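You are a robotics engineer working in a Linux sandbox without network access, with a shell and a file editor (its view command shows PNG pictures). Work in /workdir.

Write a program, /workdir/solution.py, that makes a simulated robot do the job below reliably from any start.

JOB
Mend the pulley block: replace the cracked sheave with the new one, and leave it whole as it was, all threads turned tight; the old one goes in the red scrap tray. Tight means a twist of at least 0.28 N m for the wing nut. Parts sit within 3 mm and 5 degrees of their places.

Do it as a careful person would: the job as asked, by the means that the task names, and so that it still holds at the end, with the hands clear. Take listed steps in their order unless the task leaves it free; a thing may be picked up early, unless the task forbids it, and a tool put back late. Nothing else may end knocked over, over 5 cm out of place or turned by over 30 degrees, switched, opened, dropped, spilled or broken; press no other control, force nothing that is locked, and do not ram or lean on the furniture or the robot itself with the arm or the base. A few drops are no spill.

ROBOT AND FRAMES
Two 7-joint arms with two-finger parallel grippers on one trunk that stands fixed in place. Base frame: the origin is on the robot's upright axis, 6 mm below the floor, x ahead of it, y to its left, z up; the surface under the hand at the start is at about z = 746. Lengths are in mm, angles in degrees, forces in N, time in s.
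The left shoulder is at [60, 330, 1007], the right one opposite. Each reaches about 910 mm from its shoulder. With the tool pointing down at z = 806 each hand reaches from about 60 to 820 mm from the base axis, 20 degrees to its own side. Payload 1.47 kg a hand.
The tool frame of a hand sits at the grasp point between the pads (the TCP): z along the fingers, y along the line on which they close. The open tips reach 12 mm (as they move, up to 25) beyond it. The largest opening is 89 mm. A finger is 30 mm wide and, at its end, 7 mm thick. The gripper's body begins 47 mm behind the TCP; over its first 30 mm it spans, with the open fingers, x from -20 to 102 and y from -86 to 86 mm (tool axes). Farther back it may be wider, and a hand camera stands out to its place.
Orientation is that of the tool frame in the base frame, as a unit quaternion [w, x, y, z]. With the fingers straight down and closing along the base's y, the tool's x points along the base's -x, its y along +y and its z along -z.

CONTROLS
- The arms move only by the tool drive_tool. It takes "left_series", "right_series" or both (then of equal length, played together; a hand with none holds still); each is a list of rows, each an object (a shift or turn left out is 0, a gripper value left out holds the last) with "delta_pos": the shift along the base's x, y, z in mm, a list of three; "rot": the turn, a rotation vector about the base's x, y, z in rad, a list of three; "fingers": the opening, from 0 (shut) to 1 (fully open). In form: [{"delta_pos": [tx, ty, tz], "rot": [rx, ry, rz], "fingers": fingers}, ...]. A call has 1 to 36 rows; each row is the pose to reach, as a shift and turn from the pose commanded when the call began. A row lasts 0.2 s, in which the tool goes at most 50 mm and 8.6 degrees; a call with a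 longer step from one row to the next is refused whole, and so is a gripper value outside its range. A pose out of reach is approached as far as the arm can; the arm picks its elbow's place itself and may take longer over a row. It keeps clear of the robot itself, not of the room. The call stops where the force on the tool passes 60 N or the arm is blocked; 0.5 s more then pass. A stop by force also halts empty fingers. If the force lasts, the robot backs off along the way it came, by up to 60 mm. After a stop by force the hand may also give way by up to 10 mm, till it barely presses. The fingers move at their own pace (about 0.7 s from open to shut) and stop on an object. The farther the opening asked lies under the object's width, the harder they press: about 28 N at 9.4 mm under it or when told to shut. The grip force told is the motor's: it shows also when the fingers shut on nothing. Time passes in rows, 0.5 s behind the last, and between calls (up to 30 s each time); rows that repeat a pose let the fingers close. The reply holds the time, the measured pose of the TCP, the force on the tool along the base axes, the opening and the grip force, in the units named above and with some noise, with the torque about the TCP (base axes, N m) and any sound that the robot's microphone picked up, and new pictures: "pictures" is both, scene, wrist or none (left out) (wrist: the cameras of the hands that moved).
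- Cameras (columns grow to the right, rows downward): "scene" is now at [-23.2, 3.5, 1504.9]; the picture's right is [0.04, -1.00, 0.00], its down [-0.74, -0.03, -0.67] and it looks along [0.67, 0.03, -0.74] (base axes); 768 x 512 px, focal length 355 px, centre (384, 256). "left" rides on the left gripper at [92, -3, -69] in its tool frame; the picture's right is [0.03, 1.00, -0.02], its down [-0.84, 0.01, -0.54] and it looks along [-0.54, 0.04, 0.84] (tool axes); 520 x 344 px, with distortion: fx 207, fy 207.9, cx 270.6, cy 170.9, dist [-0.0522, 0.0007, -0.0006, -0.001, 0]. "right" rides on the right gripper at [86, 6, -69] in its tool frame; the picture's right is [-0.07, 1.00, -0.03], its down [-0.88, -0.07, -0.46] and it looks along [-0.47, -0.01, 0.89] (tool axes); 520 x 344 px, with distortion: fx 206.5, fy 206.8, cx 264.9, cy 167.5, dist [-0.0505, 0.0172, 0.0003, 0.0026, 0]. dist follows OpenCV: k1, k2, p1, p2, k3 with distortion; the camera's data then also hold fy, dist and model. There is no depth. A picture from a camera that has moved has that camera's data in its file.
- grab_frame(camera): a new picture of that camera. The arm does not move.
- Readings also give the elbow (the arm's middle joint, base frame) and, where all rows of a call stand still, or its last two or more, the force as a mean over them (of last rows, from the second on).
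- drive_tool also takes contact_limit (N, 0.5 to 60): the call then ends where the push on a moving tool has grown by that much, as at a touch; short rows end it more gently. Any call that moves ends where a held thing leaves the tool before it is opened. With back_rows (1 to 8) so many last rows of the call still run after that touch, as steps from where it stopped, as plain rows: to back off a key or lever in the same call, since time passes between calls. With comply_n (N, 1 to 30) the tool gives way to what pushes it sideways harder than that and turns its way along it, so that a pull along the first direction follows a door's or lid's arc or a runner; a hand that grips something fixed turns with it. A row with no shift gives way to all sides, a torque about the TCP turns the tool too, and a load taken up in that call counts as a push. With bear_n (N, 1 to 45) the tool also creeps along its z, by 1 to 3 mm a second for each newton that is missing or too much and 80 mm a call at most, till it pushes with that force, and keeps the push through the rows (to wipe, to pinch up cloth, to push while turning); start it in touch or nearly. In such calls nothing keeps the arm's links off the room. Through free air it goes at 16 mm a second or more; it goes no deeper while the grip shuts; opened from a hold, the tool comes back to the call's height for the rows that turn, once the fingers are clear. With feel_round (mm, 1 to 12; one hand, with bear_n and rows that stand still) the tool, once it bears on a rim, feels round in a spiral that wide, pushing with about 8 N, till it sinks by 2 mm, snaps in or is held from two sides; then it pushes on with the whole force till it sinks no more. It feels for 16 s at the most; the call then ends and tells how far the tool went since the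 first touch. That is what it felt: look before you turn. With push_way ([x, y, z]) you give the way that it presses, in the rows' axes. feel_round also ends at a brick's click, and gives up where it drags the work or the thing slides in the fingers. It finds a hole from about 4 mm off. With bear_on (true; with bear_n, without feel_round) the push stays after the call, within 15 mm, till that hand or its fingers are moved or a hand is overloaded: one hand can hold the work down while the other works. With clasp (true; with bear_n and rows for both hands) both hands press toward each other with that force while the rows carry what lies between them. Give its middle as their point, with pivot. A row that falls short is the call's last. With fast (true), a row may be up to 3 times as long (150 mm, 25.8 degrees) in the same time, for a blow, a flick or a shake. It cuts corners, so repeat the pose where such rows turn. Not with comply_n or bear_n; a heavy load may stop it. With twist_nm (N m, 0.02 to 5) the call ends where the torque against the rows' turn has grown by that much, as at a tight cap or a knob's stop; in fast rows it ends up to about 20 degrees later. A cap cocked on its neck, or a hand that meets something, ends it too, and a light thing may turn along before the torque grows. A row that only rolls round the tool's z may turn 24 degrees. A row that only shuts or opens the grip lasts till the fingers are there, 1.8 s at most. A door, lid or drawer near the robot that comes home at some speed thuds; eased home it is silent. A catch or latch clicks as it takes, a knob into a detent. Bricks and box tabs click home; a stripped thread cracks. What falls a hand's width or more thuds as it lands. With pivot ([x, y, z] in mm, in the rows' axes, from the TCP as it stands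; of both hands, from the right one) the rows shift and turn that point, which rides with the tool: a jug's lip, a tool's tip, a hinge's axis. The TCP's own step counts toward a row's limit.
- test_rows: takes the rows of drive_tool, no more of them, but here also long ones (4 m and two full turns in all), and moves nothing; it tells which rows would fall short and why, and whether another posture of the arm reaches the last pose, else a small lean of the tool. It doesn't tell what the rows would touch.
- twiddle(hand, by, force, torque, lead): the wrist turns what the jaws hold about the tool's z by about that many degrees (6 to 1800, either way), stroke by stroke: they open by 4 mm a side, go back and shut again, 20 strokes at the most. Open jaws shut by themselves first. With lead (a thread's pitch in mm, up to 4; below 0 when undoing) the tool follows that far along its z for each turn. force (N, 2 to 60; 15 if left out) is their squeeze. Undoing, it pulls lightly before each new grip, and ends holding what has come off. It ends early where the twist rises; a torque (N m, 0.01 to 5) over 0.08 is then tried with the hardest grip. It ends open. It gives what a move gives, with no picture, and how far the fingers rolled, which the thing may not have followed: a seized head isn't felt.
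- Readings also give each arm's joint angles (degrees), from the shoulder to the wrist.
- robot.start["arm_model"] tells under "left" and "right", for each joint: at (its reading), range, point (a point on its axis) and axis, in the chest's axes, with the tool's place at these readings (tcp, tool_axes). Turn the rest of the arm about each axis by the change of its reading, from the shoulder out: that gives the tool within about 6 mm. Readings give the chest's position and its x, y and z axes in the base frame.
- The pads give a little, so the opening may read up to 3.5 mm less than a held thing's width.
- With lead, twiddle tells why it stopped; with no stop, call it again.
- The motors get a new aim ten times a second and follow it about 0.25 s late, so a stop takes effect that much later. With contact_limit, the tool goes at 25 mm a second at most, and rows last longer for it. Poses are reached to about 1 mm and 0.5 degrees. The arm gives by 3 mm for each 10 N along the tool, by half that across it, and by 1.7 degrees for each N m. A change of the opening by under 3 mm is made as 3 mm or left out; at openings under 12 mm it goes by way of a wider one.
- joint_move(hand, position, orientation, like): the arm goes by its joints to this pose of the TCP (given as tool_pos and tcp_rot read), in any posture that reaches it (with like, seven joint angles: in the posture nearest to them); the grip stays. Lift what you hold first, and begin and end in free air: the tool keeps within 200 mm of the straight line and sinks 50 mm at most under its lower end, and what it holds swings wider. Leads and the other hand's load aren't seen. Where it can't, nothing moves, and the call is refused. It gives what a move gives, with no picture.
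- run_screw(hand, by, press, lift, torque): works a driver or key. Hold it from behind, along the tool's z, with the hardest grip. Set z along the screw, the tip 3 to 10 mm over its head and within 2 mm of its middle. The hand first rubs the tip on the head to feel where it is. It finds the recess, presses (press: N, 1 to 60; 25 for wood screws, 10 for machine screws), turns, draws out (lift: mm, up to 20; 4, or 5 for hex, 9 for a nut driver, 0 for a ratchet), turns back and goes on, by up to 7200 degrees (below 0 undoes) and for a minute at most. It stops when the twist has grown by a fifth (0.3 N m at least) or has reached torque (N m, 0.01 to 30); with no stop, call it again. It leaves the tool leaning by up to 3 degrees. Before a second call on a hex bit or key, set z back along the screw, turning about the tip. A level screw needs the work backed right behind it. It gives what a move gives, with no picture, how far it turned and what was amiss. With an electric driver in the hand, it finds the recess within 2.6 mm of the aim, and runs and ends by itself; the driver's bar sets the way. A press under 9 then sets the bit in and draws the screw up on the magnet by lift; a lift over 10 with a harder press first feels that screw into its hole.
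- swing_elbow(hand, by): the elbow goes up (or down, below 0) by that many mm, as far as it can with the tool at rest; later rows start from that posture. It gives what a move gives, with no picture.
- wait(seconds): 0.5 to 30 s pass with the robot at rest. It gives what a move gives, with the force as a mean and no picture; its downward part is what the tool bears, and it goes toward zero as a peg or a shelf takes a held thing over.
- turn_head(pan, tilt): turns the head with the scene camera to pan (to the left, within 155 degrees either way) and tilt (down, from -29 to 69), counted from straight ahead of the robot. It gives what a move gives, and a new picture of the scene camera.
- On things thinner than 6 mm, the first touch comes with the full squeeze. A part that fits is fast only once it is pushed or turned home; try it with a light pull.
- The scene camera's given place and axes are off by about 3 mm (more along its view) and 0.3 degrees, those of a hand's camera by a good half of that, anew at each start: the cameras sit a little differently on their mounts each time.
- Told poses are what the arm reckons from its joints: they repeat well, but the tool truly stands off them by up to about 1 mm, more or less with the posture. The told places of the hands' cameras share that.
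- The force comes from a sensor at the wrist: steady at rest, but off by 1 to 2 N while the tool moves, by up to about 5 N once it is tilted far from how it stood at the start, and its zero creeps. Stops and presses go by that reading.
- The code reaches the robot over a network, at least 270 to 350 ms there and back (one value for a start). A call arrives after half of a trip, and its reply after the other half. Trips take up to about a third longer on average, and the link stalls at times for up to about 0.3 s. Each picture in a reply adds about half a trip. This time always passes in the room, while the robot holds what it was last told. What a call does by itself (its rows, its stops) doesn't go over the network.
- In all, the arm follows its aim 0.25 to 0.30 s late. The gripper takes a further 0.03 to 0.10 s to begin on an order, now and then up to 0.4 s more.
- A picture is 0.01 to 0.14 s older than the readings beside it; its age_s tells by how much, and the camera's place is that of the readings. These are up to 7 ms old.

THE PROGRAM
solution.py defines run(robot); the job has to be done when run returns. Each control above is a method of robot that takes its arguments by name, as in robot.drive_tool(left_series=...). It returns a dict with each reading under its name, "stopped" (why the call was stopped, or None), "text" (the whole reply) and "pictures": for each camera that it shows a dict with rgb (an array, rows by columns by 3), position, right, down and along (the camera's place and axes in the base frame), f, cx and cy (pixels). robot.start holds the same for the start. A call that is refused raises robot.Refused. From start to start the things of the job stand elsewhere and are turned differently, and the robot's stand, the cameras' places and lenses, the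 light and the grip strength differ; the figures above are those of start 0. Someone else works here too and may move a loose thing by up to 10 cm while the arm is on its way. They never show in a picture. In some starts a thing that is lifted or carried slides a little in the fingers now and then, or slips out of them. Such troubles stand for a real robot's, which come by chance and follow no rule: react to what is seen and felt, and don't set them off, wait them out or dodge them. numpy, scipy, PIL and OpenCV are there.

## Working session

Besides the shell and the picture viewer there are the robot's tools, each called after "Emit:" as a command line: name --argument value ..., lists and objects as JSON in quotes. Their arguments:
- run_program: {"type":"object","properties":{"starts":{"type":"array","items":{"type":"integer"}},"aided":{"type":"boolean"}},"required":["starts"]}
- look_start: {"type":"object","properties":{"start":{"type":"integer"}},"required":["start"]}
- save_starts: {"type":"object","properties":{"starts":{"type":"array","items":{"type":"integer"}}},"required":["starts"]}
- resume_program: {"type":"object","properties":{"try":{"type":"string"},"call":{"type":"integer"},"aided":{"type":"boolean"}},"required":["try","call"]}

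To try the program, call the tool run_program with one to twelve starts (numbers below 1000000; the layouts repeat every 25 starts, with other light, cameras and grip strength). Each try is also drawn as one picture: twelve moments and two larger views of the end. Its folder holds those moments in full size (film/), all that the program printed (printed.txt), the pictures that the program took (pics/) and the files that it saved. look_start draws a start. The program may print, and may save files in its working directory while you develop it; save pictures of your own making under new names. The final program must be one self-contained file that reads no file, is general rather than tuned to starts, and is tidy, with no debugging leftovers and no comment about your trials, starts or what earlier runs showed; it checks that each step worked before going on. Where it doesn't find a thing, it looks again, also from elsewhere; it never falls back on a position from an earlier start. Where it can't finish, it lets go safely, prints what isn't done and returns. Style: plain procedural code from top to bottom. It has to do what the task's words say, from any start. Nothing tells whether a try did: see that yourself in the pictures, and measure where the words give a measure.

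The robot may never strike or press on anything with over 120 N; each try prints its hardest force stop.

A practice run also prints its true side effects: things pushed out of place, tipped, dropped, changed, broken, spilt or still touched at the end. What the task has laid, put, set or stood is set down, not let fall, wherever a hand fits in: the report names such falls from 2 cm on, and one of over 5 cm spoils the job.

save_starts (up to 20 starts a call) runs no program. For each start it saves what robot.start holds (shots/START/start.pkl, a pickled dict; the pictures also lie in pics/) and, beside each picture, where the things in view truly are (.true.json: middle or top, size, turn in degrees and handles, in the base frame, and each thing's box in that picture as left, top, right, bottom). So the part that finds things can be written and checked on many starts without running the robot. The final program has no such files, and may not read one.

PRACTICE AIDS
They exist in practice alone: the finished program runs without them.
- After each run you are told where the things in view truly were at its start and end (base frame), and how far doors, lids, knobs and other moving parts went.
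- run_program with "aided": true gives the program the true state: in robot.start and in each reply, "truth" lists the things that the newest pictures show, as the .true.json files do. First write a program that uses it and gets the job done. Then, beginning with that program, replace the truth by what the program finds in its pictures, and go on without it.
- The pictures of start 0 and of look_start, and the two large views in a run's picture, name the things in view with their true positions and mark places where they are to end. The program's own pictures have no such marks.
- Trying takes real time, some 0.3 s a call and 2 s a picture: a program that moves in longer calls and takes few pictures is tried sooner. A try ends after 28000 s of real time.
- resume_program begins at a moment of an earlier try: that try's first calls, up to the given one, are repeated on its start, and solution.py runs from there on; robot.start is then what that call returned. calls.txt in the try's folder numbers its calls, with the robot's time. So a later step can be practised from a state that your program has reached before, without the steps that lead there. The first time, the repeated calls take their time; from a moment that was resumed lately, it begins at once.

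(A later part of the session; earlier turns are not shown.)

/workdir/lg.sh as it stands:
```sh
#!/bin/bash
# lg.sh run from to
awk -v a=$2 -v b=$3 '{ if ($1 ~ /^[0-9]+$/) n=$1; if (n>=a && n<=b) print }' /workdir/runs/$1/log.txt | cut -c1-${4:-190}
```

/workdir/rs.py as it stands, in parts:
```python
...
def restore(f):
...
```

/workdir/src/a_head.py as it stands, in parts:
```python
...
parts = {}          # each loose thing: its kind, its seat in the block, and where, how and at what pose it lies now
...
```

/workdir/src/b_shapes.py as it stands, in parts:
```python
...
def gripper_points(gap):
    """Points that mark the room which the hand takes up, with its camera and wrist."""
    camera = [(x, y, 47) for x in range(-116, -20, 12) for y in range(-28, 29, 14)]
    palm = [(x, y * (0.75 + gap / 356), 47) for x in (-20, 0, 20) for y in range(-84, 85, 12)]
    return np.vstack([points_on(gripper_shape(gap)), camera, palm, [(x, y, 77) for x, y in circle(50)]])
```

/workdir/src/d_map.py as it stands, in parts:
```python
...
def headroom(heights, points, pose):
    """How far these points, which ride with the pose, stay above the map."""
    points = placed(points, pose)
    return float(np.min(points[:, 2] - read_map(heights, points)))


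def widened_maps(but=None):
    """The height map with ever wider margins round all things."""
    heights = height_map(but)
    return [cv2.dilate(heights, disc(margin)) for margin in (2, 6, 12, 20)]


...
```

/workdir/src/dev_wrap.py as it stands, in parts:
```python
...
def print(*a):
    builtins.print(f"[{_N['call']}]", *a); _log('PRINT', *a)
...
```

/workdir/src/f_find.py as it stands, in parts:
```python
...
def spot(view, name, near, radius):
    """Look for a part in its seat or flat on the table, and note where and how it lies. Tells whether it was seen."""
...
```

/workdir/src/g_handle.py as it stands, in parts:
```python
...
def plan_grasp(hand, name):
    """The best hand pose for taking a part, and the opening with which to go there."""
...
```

View /workdir/mine/fall2.png

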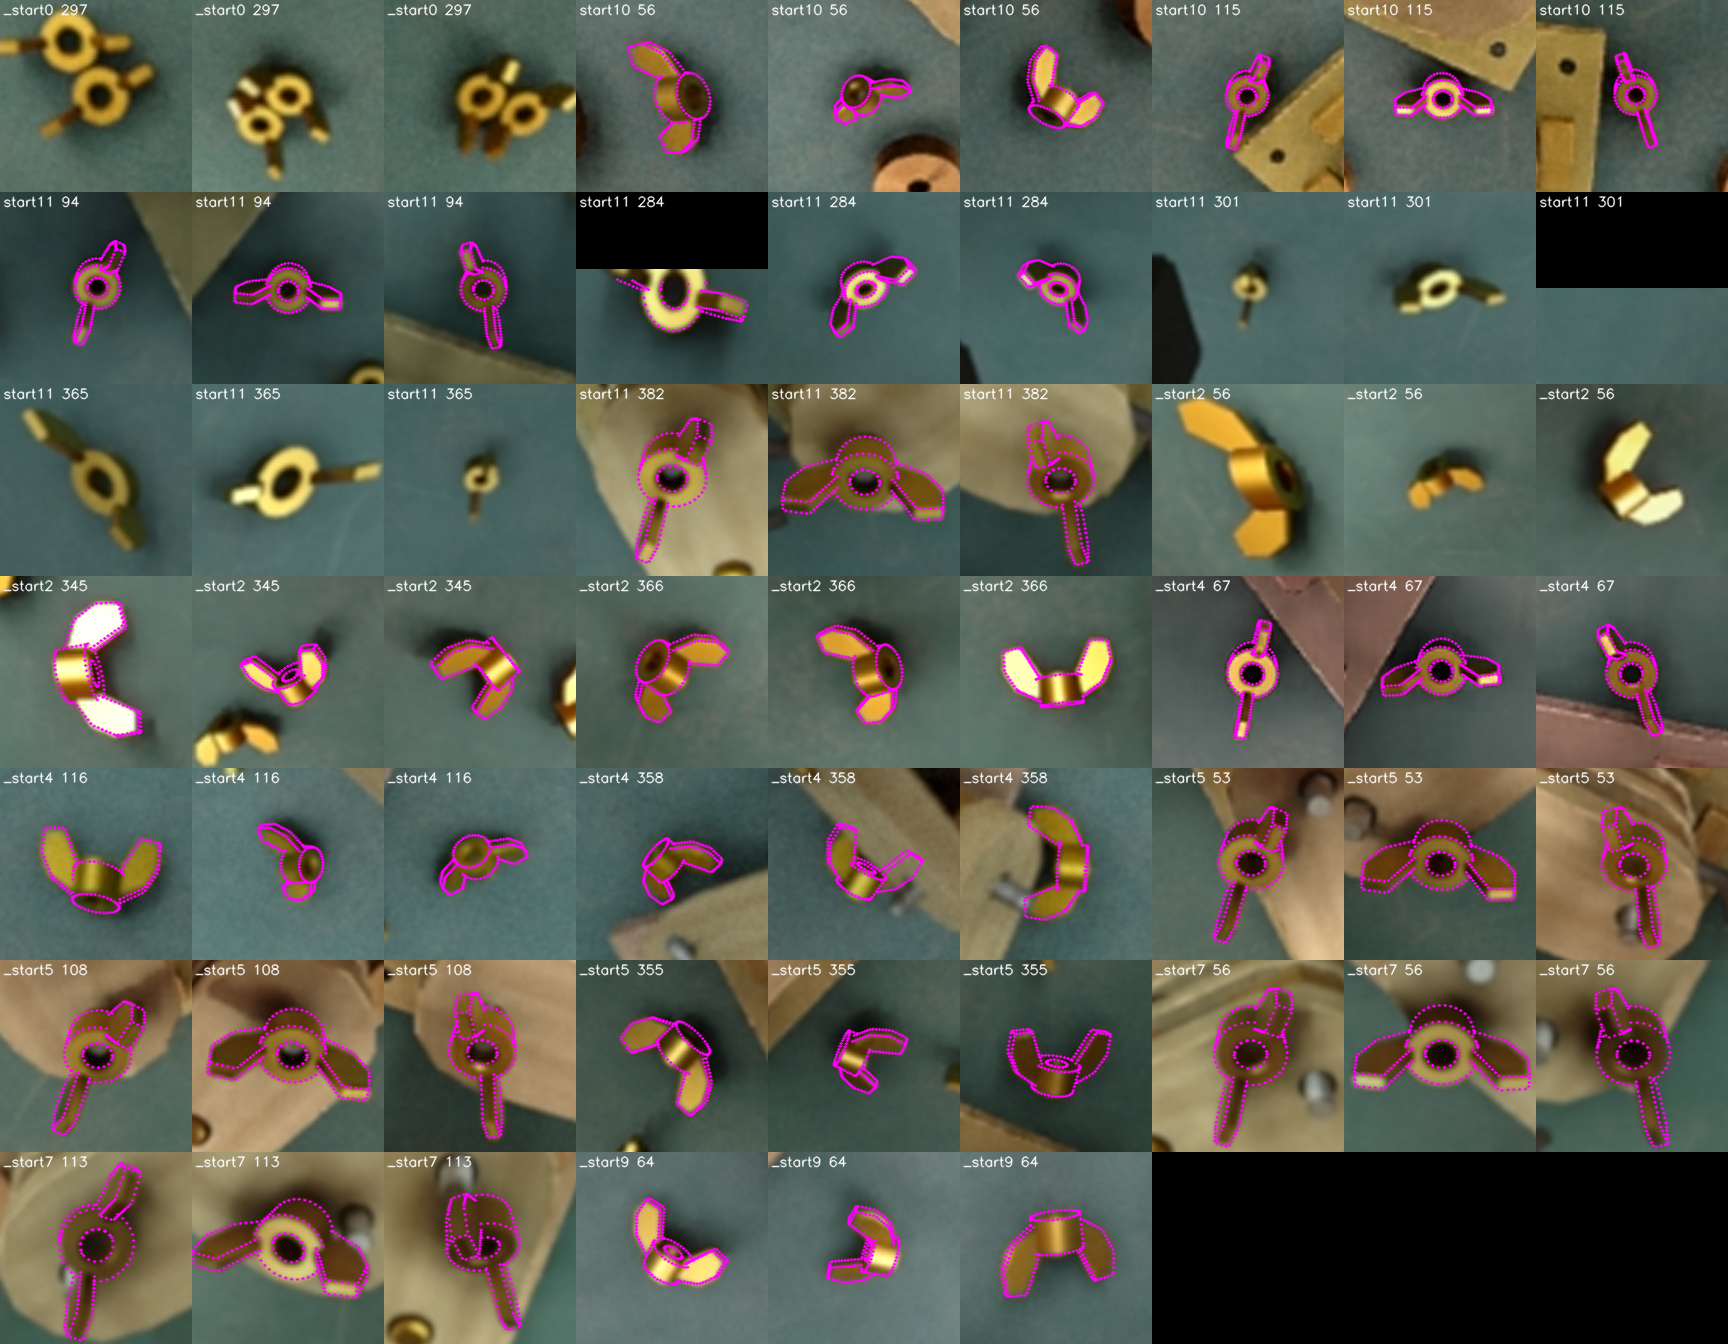

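```bash
cd /workdir && cat > /tmp/t5.py <<'E'
exec(open('/workdir/rs.py').read())
d,v=restore('runs/013_start4/p348.pkl'); n='tail-end nut'
print(spot(v,n,parts[n]['pose'],130),parts[n]['pose']); g,gap=plan_grasp('right',n); print(g,gap)
m=widened_maps(n); print(m[0].min(), headroom(m[0],gripper_points(gap),g),headroom(m[0],gripper_points(42),g))
E
python3 /tmp/t5.py; ./lg.sh 013_start7 186 200 150 | grep -v 'PIC\|look_round\|SEAT'; ./lg.sh 013_start7 214 232 150 | grep -v 'PIC\|look_round\|SEAT\|weigh'; ./lg.sh 013_start7 259 268 150 | grep -v 'PIC\|look_round\|SEAT'; ./lg.sh 013_start4 254 261 150 | grep -v 'PIC\|look_round\|SEAT';  grep -h 'set_down' runs/013_start*/log.txt | grep lower | awk '{a=$9;b=$10; gsub(/]/,"",b); if (a*a+b*b>900) print}' | cut -c1-130
```

```text
True [514.22 -91.12 742.72 330.93 -15.56 -27.1 ]
[509.22 -88.3  771.8  -29.07 -12.15 -21.85] 65
742.7248675727087 4.685818017527595 1.084947538480037
   FALLEN middle cheek True askew 2 [540.4 -57.4 753.9 291.3 -5.9 15.1] 13.1s ('middle cheek', [544.0, -56.0, 766.0], -69.0, 165)
190 r travel<travel<pick_up n25 [561.5 -49.2 836.1 -68.5 -6.0 15.2] g80.0/0 F[0.3 -0.5 -0.6] Tz-0.06 J[15 43 20]
191 r move<pick_up n10 [553.6 -53.2 800.8 -68.6 -5.6 15.0] g80.0/0 F[-0.1 -1.2 1.0] Tz-0.07 stopped in row 10 (right hand): TOUCH
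PRINT middle cheek to the table: the fingers met something on the way down
192 r move<set_gap<free_hands n1 [551.9 -52.8 800.5 -68.8 -6.2 15.0] g88.8/0 F[0.4 -0.4 -0.2] Tz-0.04
193 r move<free_hands n8 [552.3 -52.3 906.2 -68.6 -6.1 15.3] g88.8/0 F[0.4 -0.5 -0.7] Tz-0.05
   FALLEN middle cheek True table 2 [564.8 -5.1 747.2 298.4 0.7 -1.3] 12.0s ('middle cheek', [565.0, -5.0, 761.0], -62.0, 180)
200 r travel<travel<locate n25 [563.9 -4.3 832.6 -61.6 -0.4 0.2] g88.8/0 F[0.0 -0.2 -0.4] Tz-0.03 J[8 38 31]
   FALLEN lower sheave True askew 1 [659.6 -114.3 772.3 339.0 6.5 -2.3] 7.4s ('cracked sheave', [658.0, -117.0, 799.0], 69.0, 90)
219 r travel<travel<pick_up n32 [634.2 -111.3 861.0 -21.9 -6.4 -24.6] g62.4/0 F[0.0 -0.1 0.5] Tz-0.03 J[2 26 24]
220 r move<pick_up n10 [655.1 -116.3 815.8 -21.9 -6.4 -24.6] g62.4/0 F[-0.1 0.1 0.6] Tz-0.04
221 r move<set_gap<pick_up n1 [654.8 -116.2 815.7 -21.9 -6.4 -24.6] g51.2/27 F[-0.1 -0.1 0.4] Tz-0.02
224 r travel<travel<park n20 [394.9 114.6 808.3 -23.3 19.9 49.0] g51.2/28 F[0.5 -1.4 -0.8] Tz-0.17 J[3 63 50]
225 r move<lower<set_down n17 [395.4 115.2 772.8 -23.3 19.9 48.9] g51.2/27 F[0.5 -1.2 0.1] Tz-0.17 stopped in row 14 (right hand): TOUCH
226 r move<set_gap<set_down n1 [394.6 114.7 772.8 -23.3 19.9 48.9] g62.8/0 F[0.5 -1.3 -0.3] Tz-0.16
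227 r move<set_down<park n3 [427.9 101.2 800.0 -23.3 19.9 49.0] g62.8/0 F[0.4 -1.3 -0.3] Tz-0.15
228 r travel<travel<go_home n36 [569.5 -540.8 1020.2 -90.0 -0.2 0.0] g88.8/0 F[0.2 -0.2 -0.1] Tz-0.03 J[-41 15 21]
229 l travel<travel<locate n27 [357.1 131.3 820.8 85.9 -0.2 0.1] g88.8/0 F[-0.6 0.0 -0.1] Tz0.00 J[47 -6 -13]
   SPOT lower sheave True table 0 [381.7 118.2 746.6 0.0 0.0 0.0] 0.4s None
231 l travel<travel<locate n3 [382.1 117.4 820.9 90.0 -0.2 0.2] g88.8/0 F[-0.3 0.0 0.1] Tz0.00 J[47 -1 -13]
   SPOT lower sheave True table 0 [382.2 117.8 746.6 0.0 0.0 0.0] 0.4s None
   FALLEN new sheave True askew 0 [571.7 -125.8 750.1 314.2 0.0 3.0] 7.2s None
264 r travel<travel<pick_up n25 [568.7 -115.0 832.0 -75.5 -11.9 -3.0] g74.8/0 F[0.7 -0.3 -0.1] Tz-0.06 J[7 29 24]
265 r move<pick_up n10 [570.6 -124.5 783.7 -75.5 -11.8 -2.9] g74.8/0 F[0.4 -0.1 0.2] Tz-0.05
266 r move<set_gap<pick_up n1 [572.6 -123.7 789.1 -75.6 -11.4 -3.4] g0.0/22 F[0.4 -0.4 8.1] Tz-0.06
PRINT new sheave to the block: the fingers did not close on it
267 r move<set_gap<free_hands n1 [572.6 -123.7 788.9 -75.6 -11.2 -3.4] g52.8/0 F[0.6 -0.1 0.1] Tz-0.06
268 r move<free_hands n9 [571.0 -125.0 906.6 -75.6 -11.7 -3.0] g52.8/0 F[0.8 -0.2 0.2] Tz-0.06
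   FALLEN middle cheek True table 0 [636.7 -216.5 742.6 189.9 0.1 -0.1] 11.5s ('middle cheek', [636.0, -216.0, 757.0], -170.0, 0)
255 r travel<travel<locate n19 [633.1 -209.8 811.2 -169.8 0.6 -0.2] g88.8/0 F[0.3 -0.4 -0.3] Tz0.01 J[12 32 -0]
   SPOT middle cheek True table 0 [636.2 -216.7 742.7 9.8 0.0 0.0] 1.3s ('middle cheek', [636.0, -216.0], 743.0, -170.0, 0)
257 r travel<travel<pick_up n2 [632.1 -210.0 811.2 -169.7 0.6 -0.2] g69.9/0 F[0.1 -0.2 0.0] Tz0.01 J[12 32 -0]
258 r move<pick_up n10 [633.0 -210.3 769.2 -169.7 0.6 -0.2] g69.9/0 F[-0.2 -0.4 -0.3] Tz0.00 stopped in row 10 (right hand): TOUCH
259 r move<pick_up n1 [633.0 -210.6 770.0 -169.7 0.6 -0.2] g69.9/0 F[0.2 -0.3 -0.5] Tz0.00
260 r move<set_gap<pick_up n1 [635.9 -210.5 777.4 -170.0 0.4 -0.9] g0.0/22 F[1.1 -1.2 8.5] Tz0.02
PRINT middle cheek to the block: the fingers did not close on it
261 r move<set_gap<free_hands n1 [635.9 -210.1 777.3 -169.9 0.4 -0.9] g52.9/0 F[0.2 0.0 -0.2] Tz0.01
390 r move<lower<set_down n17 [495.7 7.4 774.5 -38.4 34.8 44.2] g44.0/28 F[0.3 -0.2 0.2] Tz-0.02 stopped in row 15 (right hand): T
471 r move<lower<set_down n17 [493.6 -94.1 775.2 -47.2 38.8 36.1] g44.0/28 F[-0.1 -1.0 0.4] Tz-0.08 stopped in row 14 (right hand)
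371 r move<lower<set_down n17 [440.5 -146.7 775.8 -51.5 39.4 14.0] g11.9/28 F[0.8 0.2 0.1] Tz0.12 stopped in row 14 (right hand): 
384 r move<lower<set_down n17 [432.0 -114.4 783.1 -45.2 42.4 37.7] g17.6/28 F[1.0 0.2 0.0] Tz0.13 stopped in row 10 (right hand): 
386 r move<lower<set_down n17 [472.9 68.2 783.2 -32.6 33.3 46.1] g17.6/28 F[-0.8 0.7 -0.3] Tz0.03 stopped in row 10 (right hand): 
399 r move<lower<set_down n17 [479.5 67.6 802.2 -32.1 28.2 44.5] g43.5/28 F[0.8 1.0 0.1] Tz0.17 stopped in row 4 (right hand): TOU
401 r move<lower<set_down n17 [448.5 -260.2 769.6 -64.5 48.3 23.5] g43.5/28 F[0.7 -0.3 0.4] Tz0.14 stopped in row 14 (right hand):
368 l move<lower<set_down n17 [491.3 194.7 782.9 58.5 -49.0 33.0] g14.8/28 F[-2.7 0.7 2.1] Tz0.30 stopped in row 10 (left hand): T
370 l move<lower<set_down n17 [457.6 -30.4 782.7 33.7 -31.0 50.7] g14.8/28 F[-1.6 0.4 1.1] Tz0.16 stopped in row 11 (left hand): T
225 r move<lower<set_down n17 [395.4 115.2 772.8 -23.3 19.9 48.9] g51.2/27 F[0.5 -1.2 0.1] Tz-0.17 stopped in row 14 (right hand):
451 l move<lower<set_down n17 [513.6 34.3 770.3 42.7 -41.4 39.9] g18.4/28 F[-0.5 -0.2 0.8] Tz0.03 stopped in row 13 (left hand): T
```

```bash
cd /workdir && ls && wc -l src/*.py && cat build.sh && cat src/a_head.py src/b_shapes.py
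```

```text
build.sh
dev.py
drops.sh
final.py
kin.py
lg.sh
lib0.py
lib1.py
mine
pics
rs.py
runs
shots
solution.py
src
src_v1
start0
sub.py
vis.py
   91 src/a_head.py
  283 src/aided0.py
  133 src/b_shapes.py
  160 src/c_see.py
  131 src/d_map.py
   30 src/dev_drop.py
   59 src/dev_wrap.py
  167 src/e_arms.py
  200 src/f_find.py
  247 src/g_handle.py
  101 src/h_nuts.py
  114 src/i_job.py
   83 src/motion0.py
 1799 total
#!/bin/bash
cd /workdir; cat src/[a-z]_*.py > final.py; if [ "$1" = final ]; then cp final.py solution.py; else cat final.py src/dev_wrap.py $1 > solution.py; fi; python3 -c "import solution"; wc -l final.py
"""Mend the pulley block: take it apart, swap the cracked sheave for the new one, and screw it together again.

A pose is [x, y, z, yaw, lean about x, lean about y] in mm and degrees. A thing's pose is that of the middle of its foot,
with its length along x; a hand's pose is that of its grasp point, with the fingers down when the lean is zero.
"""
import functools
import math

import cv2
import numpy as np
from scipy.spatial import ConvexHull
from scipy.spatial.transform import Rotation

UP = np.array([0.0, 0.0, 1.0])
FINGERS_DOWN = np.diag([-1.0, 1.0, -1.0])
SIDE = {'left': 1, 'right': -1}
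OTHER = {'left': 'right', 'right': 'left'}
SHOULDER = {hand: np.array([60.0, 330 * side, 1007]) for hand, side in SIDE.items()}
HOME_JOINTS = [-22, 13, 0, 92, 0, 75, -112]
MOUNT_SPREAD = np.array([2, 2, 3, 0.2, 0.2, 0.2])
OPEN = 89           # widest opening of the fingers
NUT_FREE = 53       # opening in which the fingers pass round a nut's wings
NUT_SLOT = 8        # opening that drives the wings but leaves them some play
PITCH = 1.25
TIGHT = 0.38        # N m; the job asks for 0.28 at least
ABOVE_STUDS = 105   # height over the table at which a part is clear of the studs
ABOVE_PARTS = 35    # and clear of what lies on the table

readings = {}       # the robot's newest readings
aims = {}           # commanded pose of each hand
gaps = {}           # commanded opening of each hand
held = {}           # what a hand holds: its name, the hand's pose on it, and its points in the hand's frame
mounts = {}         # correction of each measured hand camera
blocks = {}         # the block's pose as each of these hands has measured it
room = {}           # the block's pose, and maps of the table
parts = {}          # each loose thing: its kind, its seat in the block, and where, how and at what pose it lies now


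class Setback(Exception):
    """A step went wrong; it may work when tried again."""


# ---------------------------------------------------------------- poses

def make_pose(point, yaw=0.0, lean=(0.0, 0.0)):
    return np.array([*point, yaw, *lean], float)


def turn(x=0.0, y=0.0, z=0.0):
    """Rotation matrix of a rotation vector in degrees."""
    return cv2.Rodrigues(np.radians([float(x), float(y), float(z)]))[0]


def axes_of(pose):
    return turn(pose[4], pose[5]) @ turn(z=pose[3])


def pose_of(point, axes, yaw_near=0.0):
    """Pose with these axes; of the yaws that fit, the one nearest to yaw_near."""
    hinge = np.cross(UP, axes[:, 2])
    lean = hinge / max(np.linalg.norm(hinge), 1e-9) * math.degrees(math.acos(np.clip(axes[2, 2], -1, 1)))
    flat = turn(*-lean) @ axes
    return make_pose(point, nearest_yaw(math.degrees(math.atan2(flat[1, 0], flat[0, 0])), yaw_near, 360), lean[:2])


def nearest_yaw(yaw, near, period=180):
    return yaw + period * round((near - yaw) / period)


def placed(points, pose):
    """Points given in a pose's own frame, in the base frame."""
    return np.asarray(points, float) @ axes_of(pose).T + pose[:3]


def within(points, pose):
    """Points given in the base frame, in a pose's own frame."""
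    return (np.asarray(points, float) - pose[:3]) @ axes_of(pose)


def lean_of(pose):
    return float(np.linalg.norm(pose[4:]))


def raised(pose, height):
    return pose + [0, 0, height, 0, 0, 0]


def shifted(pose, offset):
    """The pose moved along its own axes."""
    return make_pose(placed(offset, pose), pose[3], pose[4:])


# ---------------------------------------------------------------- shapes: lists of convex bodies

def body(corners):
    """Convex body with its face planes and short pieces of its edges (middle, run, normals of both faces)."""
    corners = np.array(corners, float)
    hull = ConvexHull(corners)
    spacing = max(1.5, np.ptp(corners, axis=0).max() / 40)
    pieces = []
    for i, (triangle, neighbours) in enumerate(zip(hull.simplices, hull.neighbors)):
        for k, j in enumerate(neighbours):
            first, second = hull.equations[[i, j], :3]
            if j > i and first @ second < 0.9999:
                a, b = corners[np.delete(triangle, k)]
                count = max(1, round(np.linalg.norm(b - a) / spacing))
                pieces += [[a + (b - a) * (n + 0.5) / count, (b - a) / count, first, second] for n in range(count)]
    return {'corners': corners, 'planes': np.unique(hull.equations.round(6), axis=0), 'edges': np.array(pieces)}


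def prism(outline, low, high):
    return body([(x, y, z) for x, y in outline for z in (low, high)])


def box(xs, ys, zs):
    return prism([(x, y) for x in xs for y in ys], *zs)


def circle(radius, x=0.0, y=0.0, corners=24):
    return [(x + radius * math.cos(a), y + radius * math.sin(a)) for a in np.arange(corners) * 2 * math.pi / corners]


def lathed(*profile):
    return body([(x, y, z) for radius, z in profile for x, y in circle(radius, corners=36)])


def hole(radius, z, x=0.0, y=0.0):
    """A bore shows as a circle on the face around it."""
    return prism(circle(radius, x, y, 16), z - 0.05, z)


def laid(shape, axes, middle):
    """The shape turned over by these axes and resting on its lowest point, with its point middle over the origin."""
    turned = [(part['corners'] - middle) @ axes.T for part in shape]
    lowest = min(corners[:, 2].min() for corners in turned)
    return [body(corners - lowest * UP) for corners in turned]


def stacked(shape, height):
    return [body(part['corners'] + height * UP) for part in shape]


def corners_of(shape):
    return np.vstack([part['corners'] for part in shape])


def points_on(shape):
    return np.vstack([corners_of(shape)] + [part['edges'][::3, 0] for part in shape])


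STUD_X = 57.0
ENDS = (1, -1)
CHEEK_END = [(x, y) for x, y in circle(29, 51, corners=12) if x > 50]
CHEEK_OUTLINE = [(end * x, y) for end in ENDS for x, y in CHEEK_END]
SPACER_OUTLINE = [(x, side * y) for x, y in ((38.3, 24.3), (64.2, 24.2), (74.6, 14), (78.3, 0)) for side in ENDS]


def spacers(low):
    return [prism([(end * x, y) for x, y in SPACER_OUTLINE], low, low + 18) for end in ENDS]


JIG = ([box((-110, 110), (-55, 55), (0, 12))]
       + [box((end * 37, end * 72), (side * 30.5, side * 45), (12, 22)) for end in ENDS for side in ENDS]
       + [box((end * 82, end * 98), (-19.5, 19.5), (12, 22)) for end in ENDS]
       + [hole(3.5, 12.5, end * 95, side * 40) for end in ENDS for side in ENDS])
HOOK_CHEEK = ([prism(CHEEK_OUTLINE, 12, 26), prism(circle(6, corners=12), 26, 89)] + spacers(26)
              + [prism(circle(4, end * STUD_X, corners=12), 44, 98) for end in ENDS])
HOOK_LINE = [(-80, 0), (-101, 0), (-116, 18), (-130, 22), (-143, 18), (-152, 5), (-150, -9), (-142, -19), (-134, -21)]
HOOK = [prism(circle(4.3, *a, 6) + circle(4.3, *b, 6), 32, 38) for a, b in zip(HOOK_LINE, HOOK_LINE[1:])]
TOP_CHEEK = ([prism(CHEEK_OUTLINE, 0, 14), hole(6.8, 0), hole(6.8, 14)]
             + [hole(4.8, z, end * STUD_X) for end in ENDS for z in (0, 14)])
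MIDDLE_CHEEK = ([prism(CHEEK_OUTLINE, 0, 10), hole(6.8, 0), hole(6.8, 10)] + spacers(10)
                + [hole(4.8, z, end * STUD_X) for end in ENDS for z in (0, 28)])
SHEAVE = [lathed((26.1, 0), (17, 8)), lathed((17, 8), (26.1, 16)), hole(6.4, 0), hole(6.4, 16)]
WING = [(7, 1), (17.2, 7.2), (21.5, 15), (21.1, 23.2), (14, 24), (7.4, 10.7)]
NUT = ([lathed((8.7, 0), (9.5, 10.7)), hole(4.3, 10.7)]
       + [body([(end * x, y, z) for x, z in WING for y in (-1.9, 1.9)]) for end in ENDS])
TRAY = ([box((-60, 60), (-50, 50), (0, 3.5))] + [box((-60, 60), (end * 47, end * 50), (0, 30)) for end in ENDS]
        + [box((end * 57, end * 60), (-50, 50), (0, 30)) for end in ENDS])
LEVELS = {'lower sheave': 26, 'middle cheek': 44, 'upper sheave': 54, 'top cheek': 72, 'nut': 86}
WHOLE_BLOCK = (JIG + HOOK_CHEEK + stacked(SHEAVE, 26) + stacked(MIDDLE_CHEEK, 44) + stacked(SHEAVE, 54)
               + stacked(TOP_CHEEK, 72))


def rest(shape, period, width=0, tips=0, righting=None, rocks=0, contrast=0.35):
    """One way in which a thing can lie: the turn after which it looks the same (0 if it is round), its width between
    the fingers, the height for their tips, the turn that stands it up again, how far it may rock, and how much warmer
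    in colour it is than the table."""
    return {'shape': shape, 'period': period, 'width': width, 'tips': tips, 'righting': righting, 'contrast': contrast,
            'spread': np.array([4, 4, rocks / 10, 6 if period else 0, rocks, rocks])}


RESTS = {
    'nut': [rest(NUT, 180, 4, 14.5), rest(laid(NUT, turn(y=-90) @ turn(z=90), [0, 0, 17]), 360, 42, 0, (0, 78, 0), 10)],
    'sheave': [rest(SHEAVE, 0, 51, 2.5), rest(laid(SHEAVE, turn(y=-90), [0, 0, 8]), 180, 51, 14, (0, 78, 0))],
    'top cheek': [rest(TOP_CHEEK, 180, 58, 3), rest(laid(TOP_CHEEK, turn(x=-90), [0, 0, 7]), 180, 14, 40, (50, 0, 0))],
    'middle cheek': [rest(MIDDLE_CHEEK, 180, 58, 2.5),
                     rest(laid(MIDDLE_CHEEK, turn(x=-90), [0, 0, 5]), 360, 10, 40, (50, 0, 0)),
                     rest(laid(MIDDLE_CHEEK, turn(x=180), [0, 0, 0]), 180, 58, 14, (180, 0, 0))],
    'tray': [rest(TRAY, 180, contrast=1.3)],
}


def finger_reach(gap):
    """How far the finger tips stand out beyond the grasp point; they swing on links as they close."""
    return math.sqrt(55 ** 2 - (gap / 2 - 8.9) ** 2) - 30


def gripper_shape(gap):
    """Fingers, their links and the palm, in the frame of the hand's pose."""
    tip, pad = -finger_reach(gap), gap / 2
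    finger = [(pad, tip), (pad + 7, tip), (pad, tip + 45), (pad + 16, tip + 45)]
    link = [(pad + 3, tip + 34), (pad + 18, tip + 38), (pad + 24, tip + 56), (12, 70), (66, 55), (66, 70)]
    return ([body([(x, side * y, z) for x in (-15.5, 15.5) for y, z in profile])
             for profile in (finger, link) for side in ENDS] + [box((-24, 24), (-52, 52), (45, 75))])


@functools.lru_cache(None)
def gripper_points(gap):
    """Points that mark the room which the hand takes up, with its camera and wrist."""
    camera = [(x, y, 47) for x in range(-116, -20, 12) for y in range(-28, 29, 14)]
    palm = [(x, y * (0.75 + gap / 356), 47) for x in (-20, 0, 20) for y in range(-84, 85, 12)]
    return np.vstack([points_on(gripper_shape(gap)), camera, palm, [(x, y, 77) for x, y in circle(50)]])
```

```bash
cd /workdir && cat src/c_see.py src/d_map.py
```

```text
# ---------------------------------------------------------------- pictures

def make_view(picture, mount=np.zeros(6)):
    """A picture prepared for matching, with its camera corrected by mount (shift and turn in the camera's axes)."""
    left, _, right = np.linalg.svd(np.array([picture['right'], picture['down'], picture['along']], float))
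    rgb = cv2.GaussianBlur(picture['rgb'].astype(np.float32), (0, 0), 0.7)
    tones = np.sqrt(rgb + 10)
    tones = np.dstack([tones.mean(2), 1.5 * (tones[..., 0] - tones[..., 1]), tones[..., 1] - tones[..., 2]])
    view = {'rgb': rgb, 'warmth': np.log((rgb[..., 0] + 6) / (0.6 * rgb[..., 1] + 0.4 * rgb[..., 2] + 6)),
            'slopes': [cv2.Scharr(tones, -1, 1, 0) / 32, cv2.Scharr(tones, -1, 0, 1) / 32],
            'place': np.array(picture['position'], float), 'axes': left @ right,
            'focus': np.array([picture['f'], picture.get('fy', picture['f'])]),
            'centre': np.array([picture['cx'], picture['cy']]), 'lens': picture.get('dist', np.zeros(5)), 'hiders': []}
    return remounted(view, mount)


def remounted(view, mount):
    return dict(view, place=view['place'] + mount[:3] @ view['axes'], axes=turn(*mount[3:]) @ view['axes'])


def project(view, points):
    """Pixels of base-frame points; far outside the picture for points that the camera cannot see."""
    ahead = (points - view['place']) @ view['axes'].T
    x, y = np.moveaxis(np.clip(ahead[..., :2] / np.maximum(ahead[..., 2:], 1e-3), -9, 9), -1, 0)
    k1, k2, p1, p2, k3 = view['lens']
    r2 = np.minimum(x * x + y * y, 3.5)
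    radial = 1 + r2 * (k1 + r2 * (k2 + r2 * k3))
    bent = [x * radial + 2 * p1 * x * y + p2 * (r2 + 2 * x * x), y * radial + p1 * (r2 + 2 * y * y) + 2 * p2 * x * y]
    return np.stack(bent, -1) * view['focus'] + view['centre']


def sample(image, pixels):
    """Values of an image on a two-dimensional array of pixels."""
    return cv2.remap(image, pixels.astype(np.float32), None, cv2.INTER_LINEAR, borderMode=cv2.BORDER_REPLICATE)


def in_picture(view, pixels):
    return np.all((pixels > 3) & (pixels < np.array(view['rgb'].shape[1::-1]) - 4), -1)


def hidden(points, eye, shape):
    """Which points have one of the shape's bodies between them and the eye."""
    result = np.zeros(len(points), bool)
    for part in shape:
        normals, offsets = part['planes'][:, :3], part['planes'][:, 3] + 0.3
        here, there = points @ normals.T + offsets, normals @ eye + offsets
        crossing = here / (here - there + 1e-9)
        enters = np.where(here > there, crossing, 0).max(1)
        result |= np.maximum(enters, 0) < np.where(here < there, crossing, 1).min(1)
    return result


def visible_edges(view, shape, pose):
    """Outlines and creases that the camera should see: points on the shape, pixels, normals, lengths in pixels."""
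    points, runs, first, second = np.vstack([part['edges'] for part in shape]).transpose(1, 0, 2)
    eye = within(view['place'], pose)
    first_faces, second_faces = (np.sum((eye - points) * normal, 1) > 0 for normal in (first, second))
    shown = (first_faces != second_faces) | (first_faces & (np.sum(first * second, 1) < 0.3))
    points, runs = points[shown], runs[shown]
    pixels = project(view, placed(points, pose))
    shown = in_picture(view, pixels) & ~hidden(points, eye, shape)
    for other, at in view['hiders']:
        shown &= ~hidden(within(placed(points, pose), at), within(view['place'], at), other)
    points, pixels = points[shown], pixels[shown]
    runs = project(view, placed(points + runs[shown], pose)) - pixels
    lengths = np.linalg.norm(runs, axis=1) + 1e-9
    return points, pixels, runs[:, ::-1] * [1, -1] / lengths[:, None], lengths


def edge_strength(view, pixels, normals, steps):
    """From 0 to 1, how clearly an edge of the expected direction runs at these steps along each normal."""
    where = pixels[:, None] + steps[None, :, None] * normals[:, None]
    dx, dy = (sample(slope, where) for slope in view['slopes'])
    nx, ny = normals[:, 0, None, None], normals[:, 1, None, None]
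    across, along = np.linalg.norm(dx * nx + dy * ny, axis=2), np.linalg.norm(dy * nx - dx * ny, axis=2)
    clear = np.maximum(across - 1.5 * along, 0)
    return across, clear / (clear + 0.12)


def fit(views, shape, pose, spread, mount_spread=np.zeros(6), widths=(4, 3, 2, 1.5, 1, 1, 1)):
    """Pull the shape's edges onto those in the pictures. The spreads say how far the pose and the camera's mount
    may be off. Gives the pose, the mount's correction, and from 0 to 1 how well the edges are matched."""
    scale, change, match = np.concatenate([spread, mount_spread]), np.zeros(12), 0.0
    free = np.flatnonzero(scale)
    for width in widths:
        steps = np.arange(-2 * width - 0.5, 2 * width + 0.6, 0.25)
        normal, pull = np.eye(len(free)), -change[free] / scale[free]
        matched = total = 0.0
        for view in views:
            seen = remounted(view, change[6:])
            points, pixels, normals, lengths = visible_edges(seen, shape, pose + change[:6])
            if len(points) < 10:
                continue
            across, strength = edge_strength(seen, pixels, normals, steps)
            across = cv2.GaussianBlur(across, (9, 1), 2)
            crest = (across >= np.roll(across, 1, 1)) & (across > np.roll(across, -1, 1))
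            merit = strength * crest * np.exp(-0.5 * (steps / width) ** 2)
            weights = merit.max(1) ** 2 * lengths / 4
            nudges = change + 0.01 * np.eye(12)[free]
            slopes = np.array([np.sum((project(remounted(view, n[6:]), placed(points, pose + n[:6])) - pixels) * normals, 1)
                               for n in nudges]) * scale[free, None] / 0.01
            normal += (slopes * weights) @ slopes.T
            pull += (slopes * weights) @ steps[merit.argmax(1)]
            matched, total = matched + merit.max(1) @ lengths, total + lengths.sum()
        change[free] += np.linalg.solve(normal, pull) * scale[free]
        match = matched / max(total, 1e-9)
    return pose + change[:6], change[6:], match


def paint(image, outlines, value=1):
    """Fill the convex hull of each set of pixels."""
    for pixels in outlines:
        cv2.fillConvexPoly(image, cv2.convexHull(np.round(pixels * 8).astype(np.int32)), value, cv2.LINE_8, 3)
    return image


def silhouette(view, things):
    """Mask of the picture that these shapes at these poses cover."""
    return paint(np.zeros(view['warmth'].shape, np.float32),
                 [project(view, placed(part['corners'], pose)) for shape, pose in things for part in shape])


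def level_grid(centre, cells, cell):
    """Points of a level square grid, with x along its columns and y along its rows."""
    steps = np.arange(-cells, cells + 1) * cell
    return np.dstack([*np.meshgrid(steps, steps), np.zeros((len(steps),) * 2)]) + centre


def search(view, shape, near, radius, yaws, contrast=0.35, count=4):
    """Likely poses of a shape that is warmer in colour than its surroundings, each with its score from 0 to 1."""
    corners = corners_of(shape)
    centre = near[:3] + UP * corners[:, 2].max() / 2
    eye = view['place'] - centre
    cell = max(np.abs(corners).max() / 40, radius / 200, 1.0)
    cells = math.ceil(2.5 * np.abs(corners).max() / cell)
    grid = level_grid(centre, math.ceil(radius / cell) + cells, cell)
    pixels = project(view, grid)
    covered = cv2.dilate(silhouette(view, view['hiders']), np.ones((3, 3)))
    known = in_picture(view, pixels) & (sample(covered, pixels) < 0.5)
    if not known.any():
        return []
    warmth = sample(view['warmth'], pixels)
    signs = known * (np.clip((warmth - np.percentile(warmth[known], 25)) / contrast, 0, 1) - 0.5).astype(np.float32)
    scores = []
    for yaw in yaws:
        spatial = [placed(part['corners'], make_pose(near[:3] - centre, yaw)) for part in shape]
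        flat = [(eye + (points - eye) * eye[2] / (eye[2] - points[:, 2:]))[:, :2] / cell + cells for points in spatial]
        inside = paint(np.zeros((2 * cells + 1,) * 2, np.float32), flat)
        around = cv2.dilate(inside, cv2.getStructuringElement(cv2.MORPH_ELLIPSE, (11, 11))) - inside
        scores.append(cv2.filter2D(signs, -1, inside / inside.sum() - around / around.sum()))
    best, best_yaw = np.max(scores, 0), np.asarray(yaws)[np.argmax(scores, 0)]
    best[np.linalg.norm(grid - centre, axis=2) > radius] = -1
    found = []
    while len(found) < count and best.max() > 0.2:
        at = np.unravel_index(best.argmax(), best.shape)
        found.append((make_pose([*grid[at][:2], near[2]], best_yaw[at]), float(best[at])))
        best[np.linalg.norm(grid - grid[at], axis=2) < 30] = -1
    return found


# ---------------------------------------------------------------- map of the table

MAP_CENTRE = np.array([620.0, 0.0])
MAP_CELL = 2
MAP_CELLS = 300


def map_cells(points):
    return (np.asarray(points)[..., :2] - MAP_CENTRE) / MAP_CELL + MAP_CELLS


def read_map(image, points):
    columns, rows = np.moveaxis(np.clip(np.round(map_cells(points)), 0, 2 * MAP_CELLS).astype(int), -1, 0)
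    return image[rows, columns]


def disc(radius):
    return cv2.getStructuringElement(cv2.MORPH_ELLIPSE, (2 * round(radius / MAP_CELL) + 1,) * 2)


def things(but=None):
    """Shapes and poses of all that is known to lie on the table."""
    lying = [part for name, part in parts.items() if name != but and part['where'] not in ('hand', 'lost')]
    return [(JIG + HOOK_CHEEK + HOOK, room['block'])] + [(part['rest']['shape'], part['pose']) for part in lying]


def map_table(view):
    """Note where the scene view shows bare table, and where other things stand on it."""
    pixels = project(view, level_grid([*MAP_CENTRE, room['block'][2]], MAP_CELLS, MAP_CELL))
    warmth = sample(cv2.medianBlur(view['warmth'], 5), pixels)
    known = sample(cv2.dilate(silhouette(view, things()), np.ones((9, 9))), pixels) > 0.5
    table = (warmth < np.percentile(warmth, 30) + 0.2) & in_picture(view, pixels)
    _, labels, sizes, _ = cv2.connectedComponentsWithStats(cv2.morphologyEx(table.astype(np.uint8), cv2.MORPH_OPEN, disc(10)))
    top = paint(np.zeros(table.shape, np.uint8), [np.argwhere(labels == 1 + sizes[1:, 4].argmax())[:, ::-1]])
    others = cv2.morphologyEx(top * ~table * ~known, cv2.MORPH_OPEN, disc(28))
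    room['others'], room['bare'] = others, top * (others == 0)


def height_map(but=None):
    """Height of the highest thing over each cell; things that are no part of the job count as tall."""
    image = room['block'][2] + 150 * room['others'].astype(np.float32)
    bodies = [placed(part['corners'], pose) for shape, pose in things(but) for part in shape]
    for corners in sorted(bodies, key=lambda corners: corners[:, 2].max()):
        paint(image, [map_cells(corners)], corners[:, 2].max())
    return image


def headroom(heights, points, pose):
    """How far these points, which ride with the pose, stay above the map."""
    points = placed(points, pose)
    return float(np.min(points[:, 2] - read_map(heights, points)))


def widened_maps(but=None):
    """The height map with ever wider margins round all things."""
    heights = height_map(but)
    return [cv2.dilate(heights, disc(margin)) for margin in (2, 6, 12, 20)]


def crowding(maps, points, pose):
    """A cost for how close these points come to other things."""
    overlaps = np.array([max(0.0, -headroom(heights, points, pose)) for heights in maps])
    return (overlaps > 0) @ [400, 90, 40, 20] + 10 * overlaps[0]


# ---------------------------------------------------------------- parts that have fallen on other things

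def clues(view, centre):
    """Where a view shows something other than table and, for eight directions, edges that no known thing accounts for."""
    unexplained = np.ones(view['warmth'].shape, np.float32)
    for shape, pose in view['hiders']:
        _, pixels, normals, lengths = visible_edges(view, shape, pose)
        halves = normals[:, ::-1] * [1, -1] * lengths[:, None] / 2
        cv2.polylines(unexplained, np.round(np.stack([pixels - halves, pixels + halves], 1)).astype(np.int32), False, 0, 3)
    dx, dy = view['slopes']
    across = [np.linalg.norm(dy * math.cos(a) - dx * math.sin(a), axis=2) for a in np.arange(8) * math.pi / 8]
    clear = [np.maximum(across[i] - 1.5 * across[i - 4], 0) * unexplained for i in range(8)]
    table = np.percentile(sample(view['warmth'], project(view, level_grid(centre, 20, 10))), 20)
    return {'edges': [image / (image + 0.3) for image in clear], 'filled': view['warmth'] > table + 0.25}


def agreement(views, shape, places, axes, blur):
    """From 0 to 1, how well the shape at each of many poses fits the views' clues, give or take blur pixels."""
    pieces = np.vstack([np.hstack([part['edges'], 0.7 * part['edges'][:, :1] + 0.3 * part['corners'].mean(0)]) for part in shape])
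    pieces = pieces[np.sum(pieces[:, 2] * pieces[:, 3], 1) < 0.3]
    lengths = np.cumsum(np.linalg.norm(pieces[:, 1], axis=1))
    pieces = pieces[np.searchsorted(lengths, np.linspace(0, lengths[-1], 100, endpoint=False))]
    middles, runs, first, second, inner = pieces.transpose(1, 0, 2)
    points = [local @ axes.transpose(0, 2, 1) + places[:, None] for local in (middles, middles + runs, inner[::4])]
    scores = []
    for view in views:
        edges = np.array([cv2.GaussianBlur(cv2.dilate(image, np.ones((blur, blur))), (0, 0), blur / 2) for image in view['edges']])
        pixels, ends, insides = (project(view, spatial) for spatial in points)
        directions = np.round(np.arctan2(*(ends - pixels).T[::-1]) * 8 / math.pi).astype(int) % 8
        cells, inner_cells = (tuple(np.clip(p + 0.5, 0, np.array(edges.shape[:0:-1]) - 1).astype(int).T[::-1]) for p in (pixels, insides))
        eyes = np.einsum('ni,nij->jn', view['place'] - places, axes)
        shown = np.any([normals @ eyes > np.sum(normals * middles, 1)[:, None] for normals in (first, second)], 0)
        scores.append(np.sum(edges[(directions, *cells)] * shown, 0) / (shown.sum(0) + 1) * view['filled'][inner_cells].mean(0) ** 2)
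    return np.mean(scores, 0)


def dropped(shape, trials, heights):
    """Places and axes of the shape when it is lowered onto the height map at each of many poses."""
    axes = (Rotation.from_rotvec(np.radians(trials[:, [4, 5, 3]]) * [1, 1, 0]) * Rotation.from_rotvec(np.radians(trials[:, 3:4]) * UP)).as_matrix()
    points = points_on(shape)
    points = np.vstack([points, points * [1, 0.4, 1]])
    points = points[np.unique(np.round(points / (np.ptp(points) / 14)), axis=0, return_index=True)[1]]
    spatial = points @ axes.transpose(0, 2, 1) + trials[:, None, :3]
    return trials[:, :3] + np.max(read_map(heights, spatial) - spatial[..., 2], 1)[:, None] * UP, axes


def likely_falls(views, way, centre, radius, heights):
    """Poses on top of the height map that fit the views best: scatter many, and scatter again round the best ones."""
    dice, shape = np.random.default_rng(0), way['shape']
    spots = level_grid(centre, radius // 2, 2).reshape(-1, 3)
    spots[:, 2] = read_map(heights, spots) + np.ptp(corners_of(shape)[:, 2]) / 2
    filled = sum(sample(view['filled'].astype(np.float32), project(view, spots)[None])[0] for view in views)
    trials = np.zeros((20000, 6))
    trials[:, :3] = dice.choice(spots[filled >= min(filled.max(), len(views) - 0.5)], len(trials))
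    trials[:, 3] = dice.uniform(0, 360, len(trials))
    trials[:, 4:] = dice.normal(0, 1, (len(trials), 2)) * dice.choice([0, 10, 25], (len(trials), 1))
    for blur, keep, copies in ((7, 150, 40), (5, 80, 50), (5, 40, 60), (3, 20, 80), (3, 6, 0)):
        trials = trials[np.linalg.norm(trials[:, 4:], axis=1) < 55]
        trials[:, :3], axes = dropped(shape, trials, heights)
        trials = trials[np.argsort(-agreement(views, shape, trials[:, :3], axes, blur))]
        kinds = np.round(np.column_stack([trials[:, :2] / 12, trials[:, 3] % max(way['period'], 1) / 30]))
        trials = trials[np.sort(np.unique(kinds, axis=0, return_index=True)[1])[:keep]]
        scatter = dice.normal(0, blur / 2, (len(trials) * copies, 6)) * [1, 1, 0, 1.5, 2, 2]
        trials = np.vstack([trials, np.repeat(trials, copies, 0) + scatter * dice.uniform(0.2, 1.3, (len(scatter), 1))])
    return trials
```

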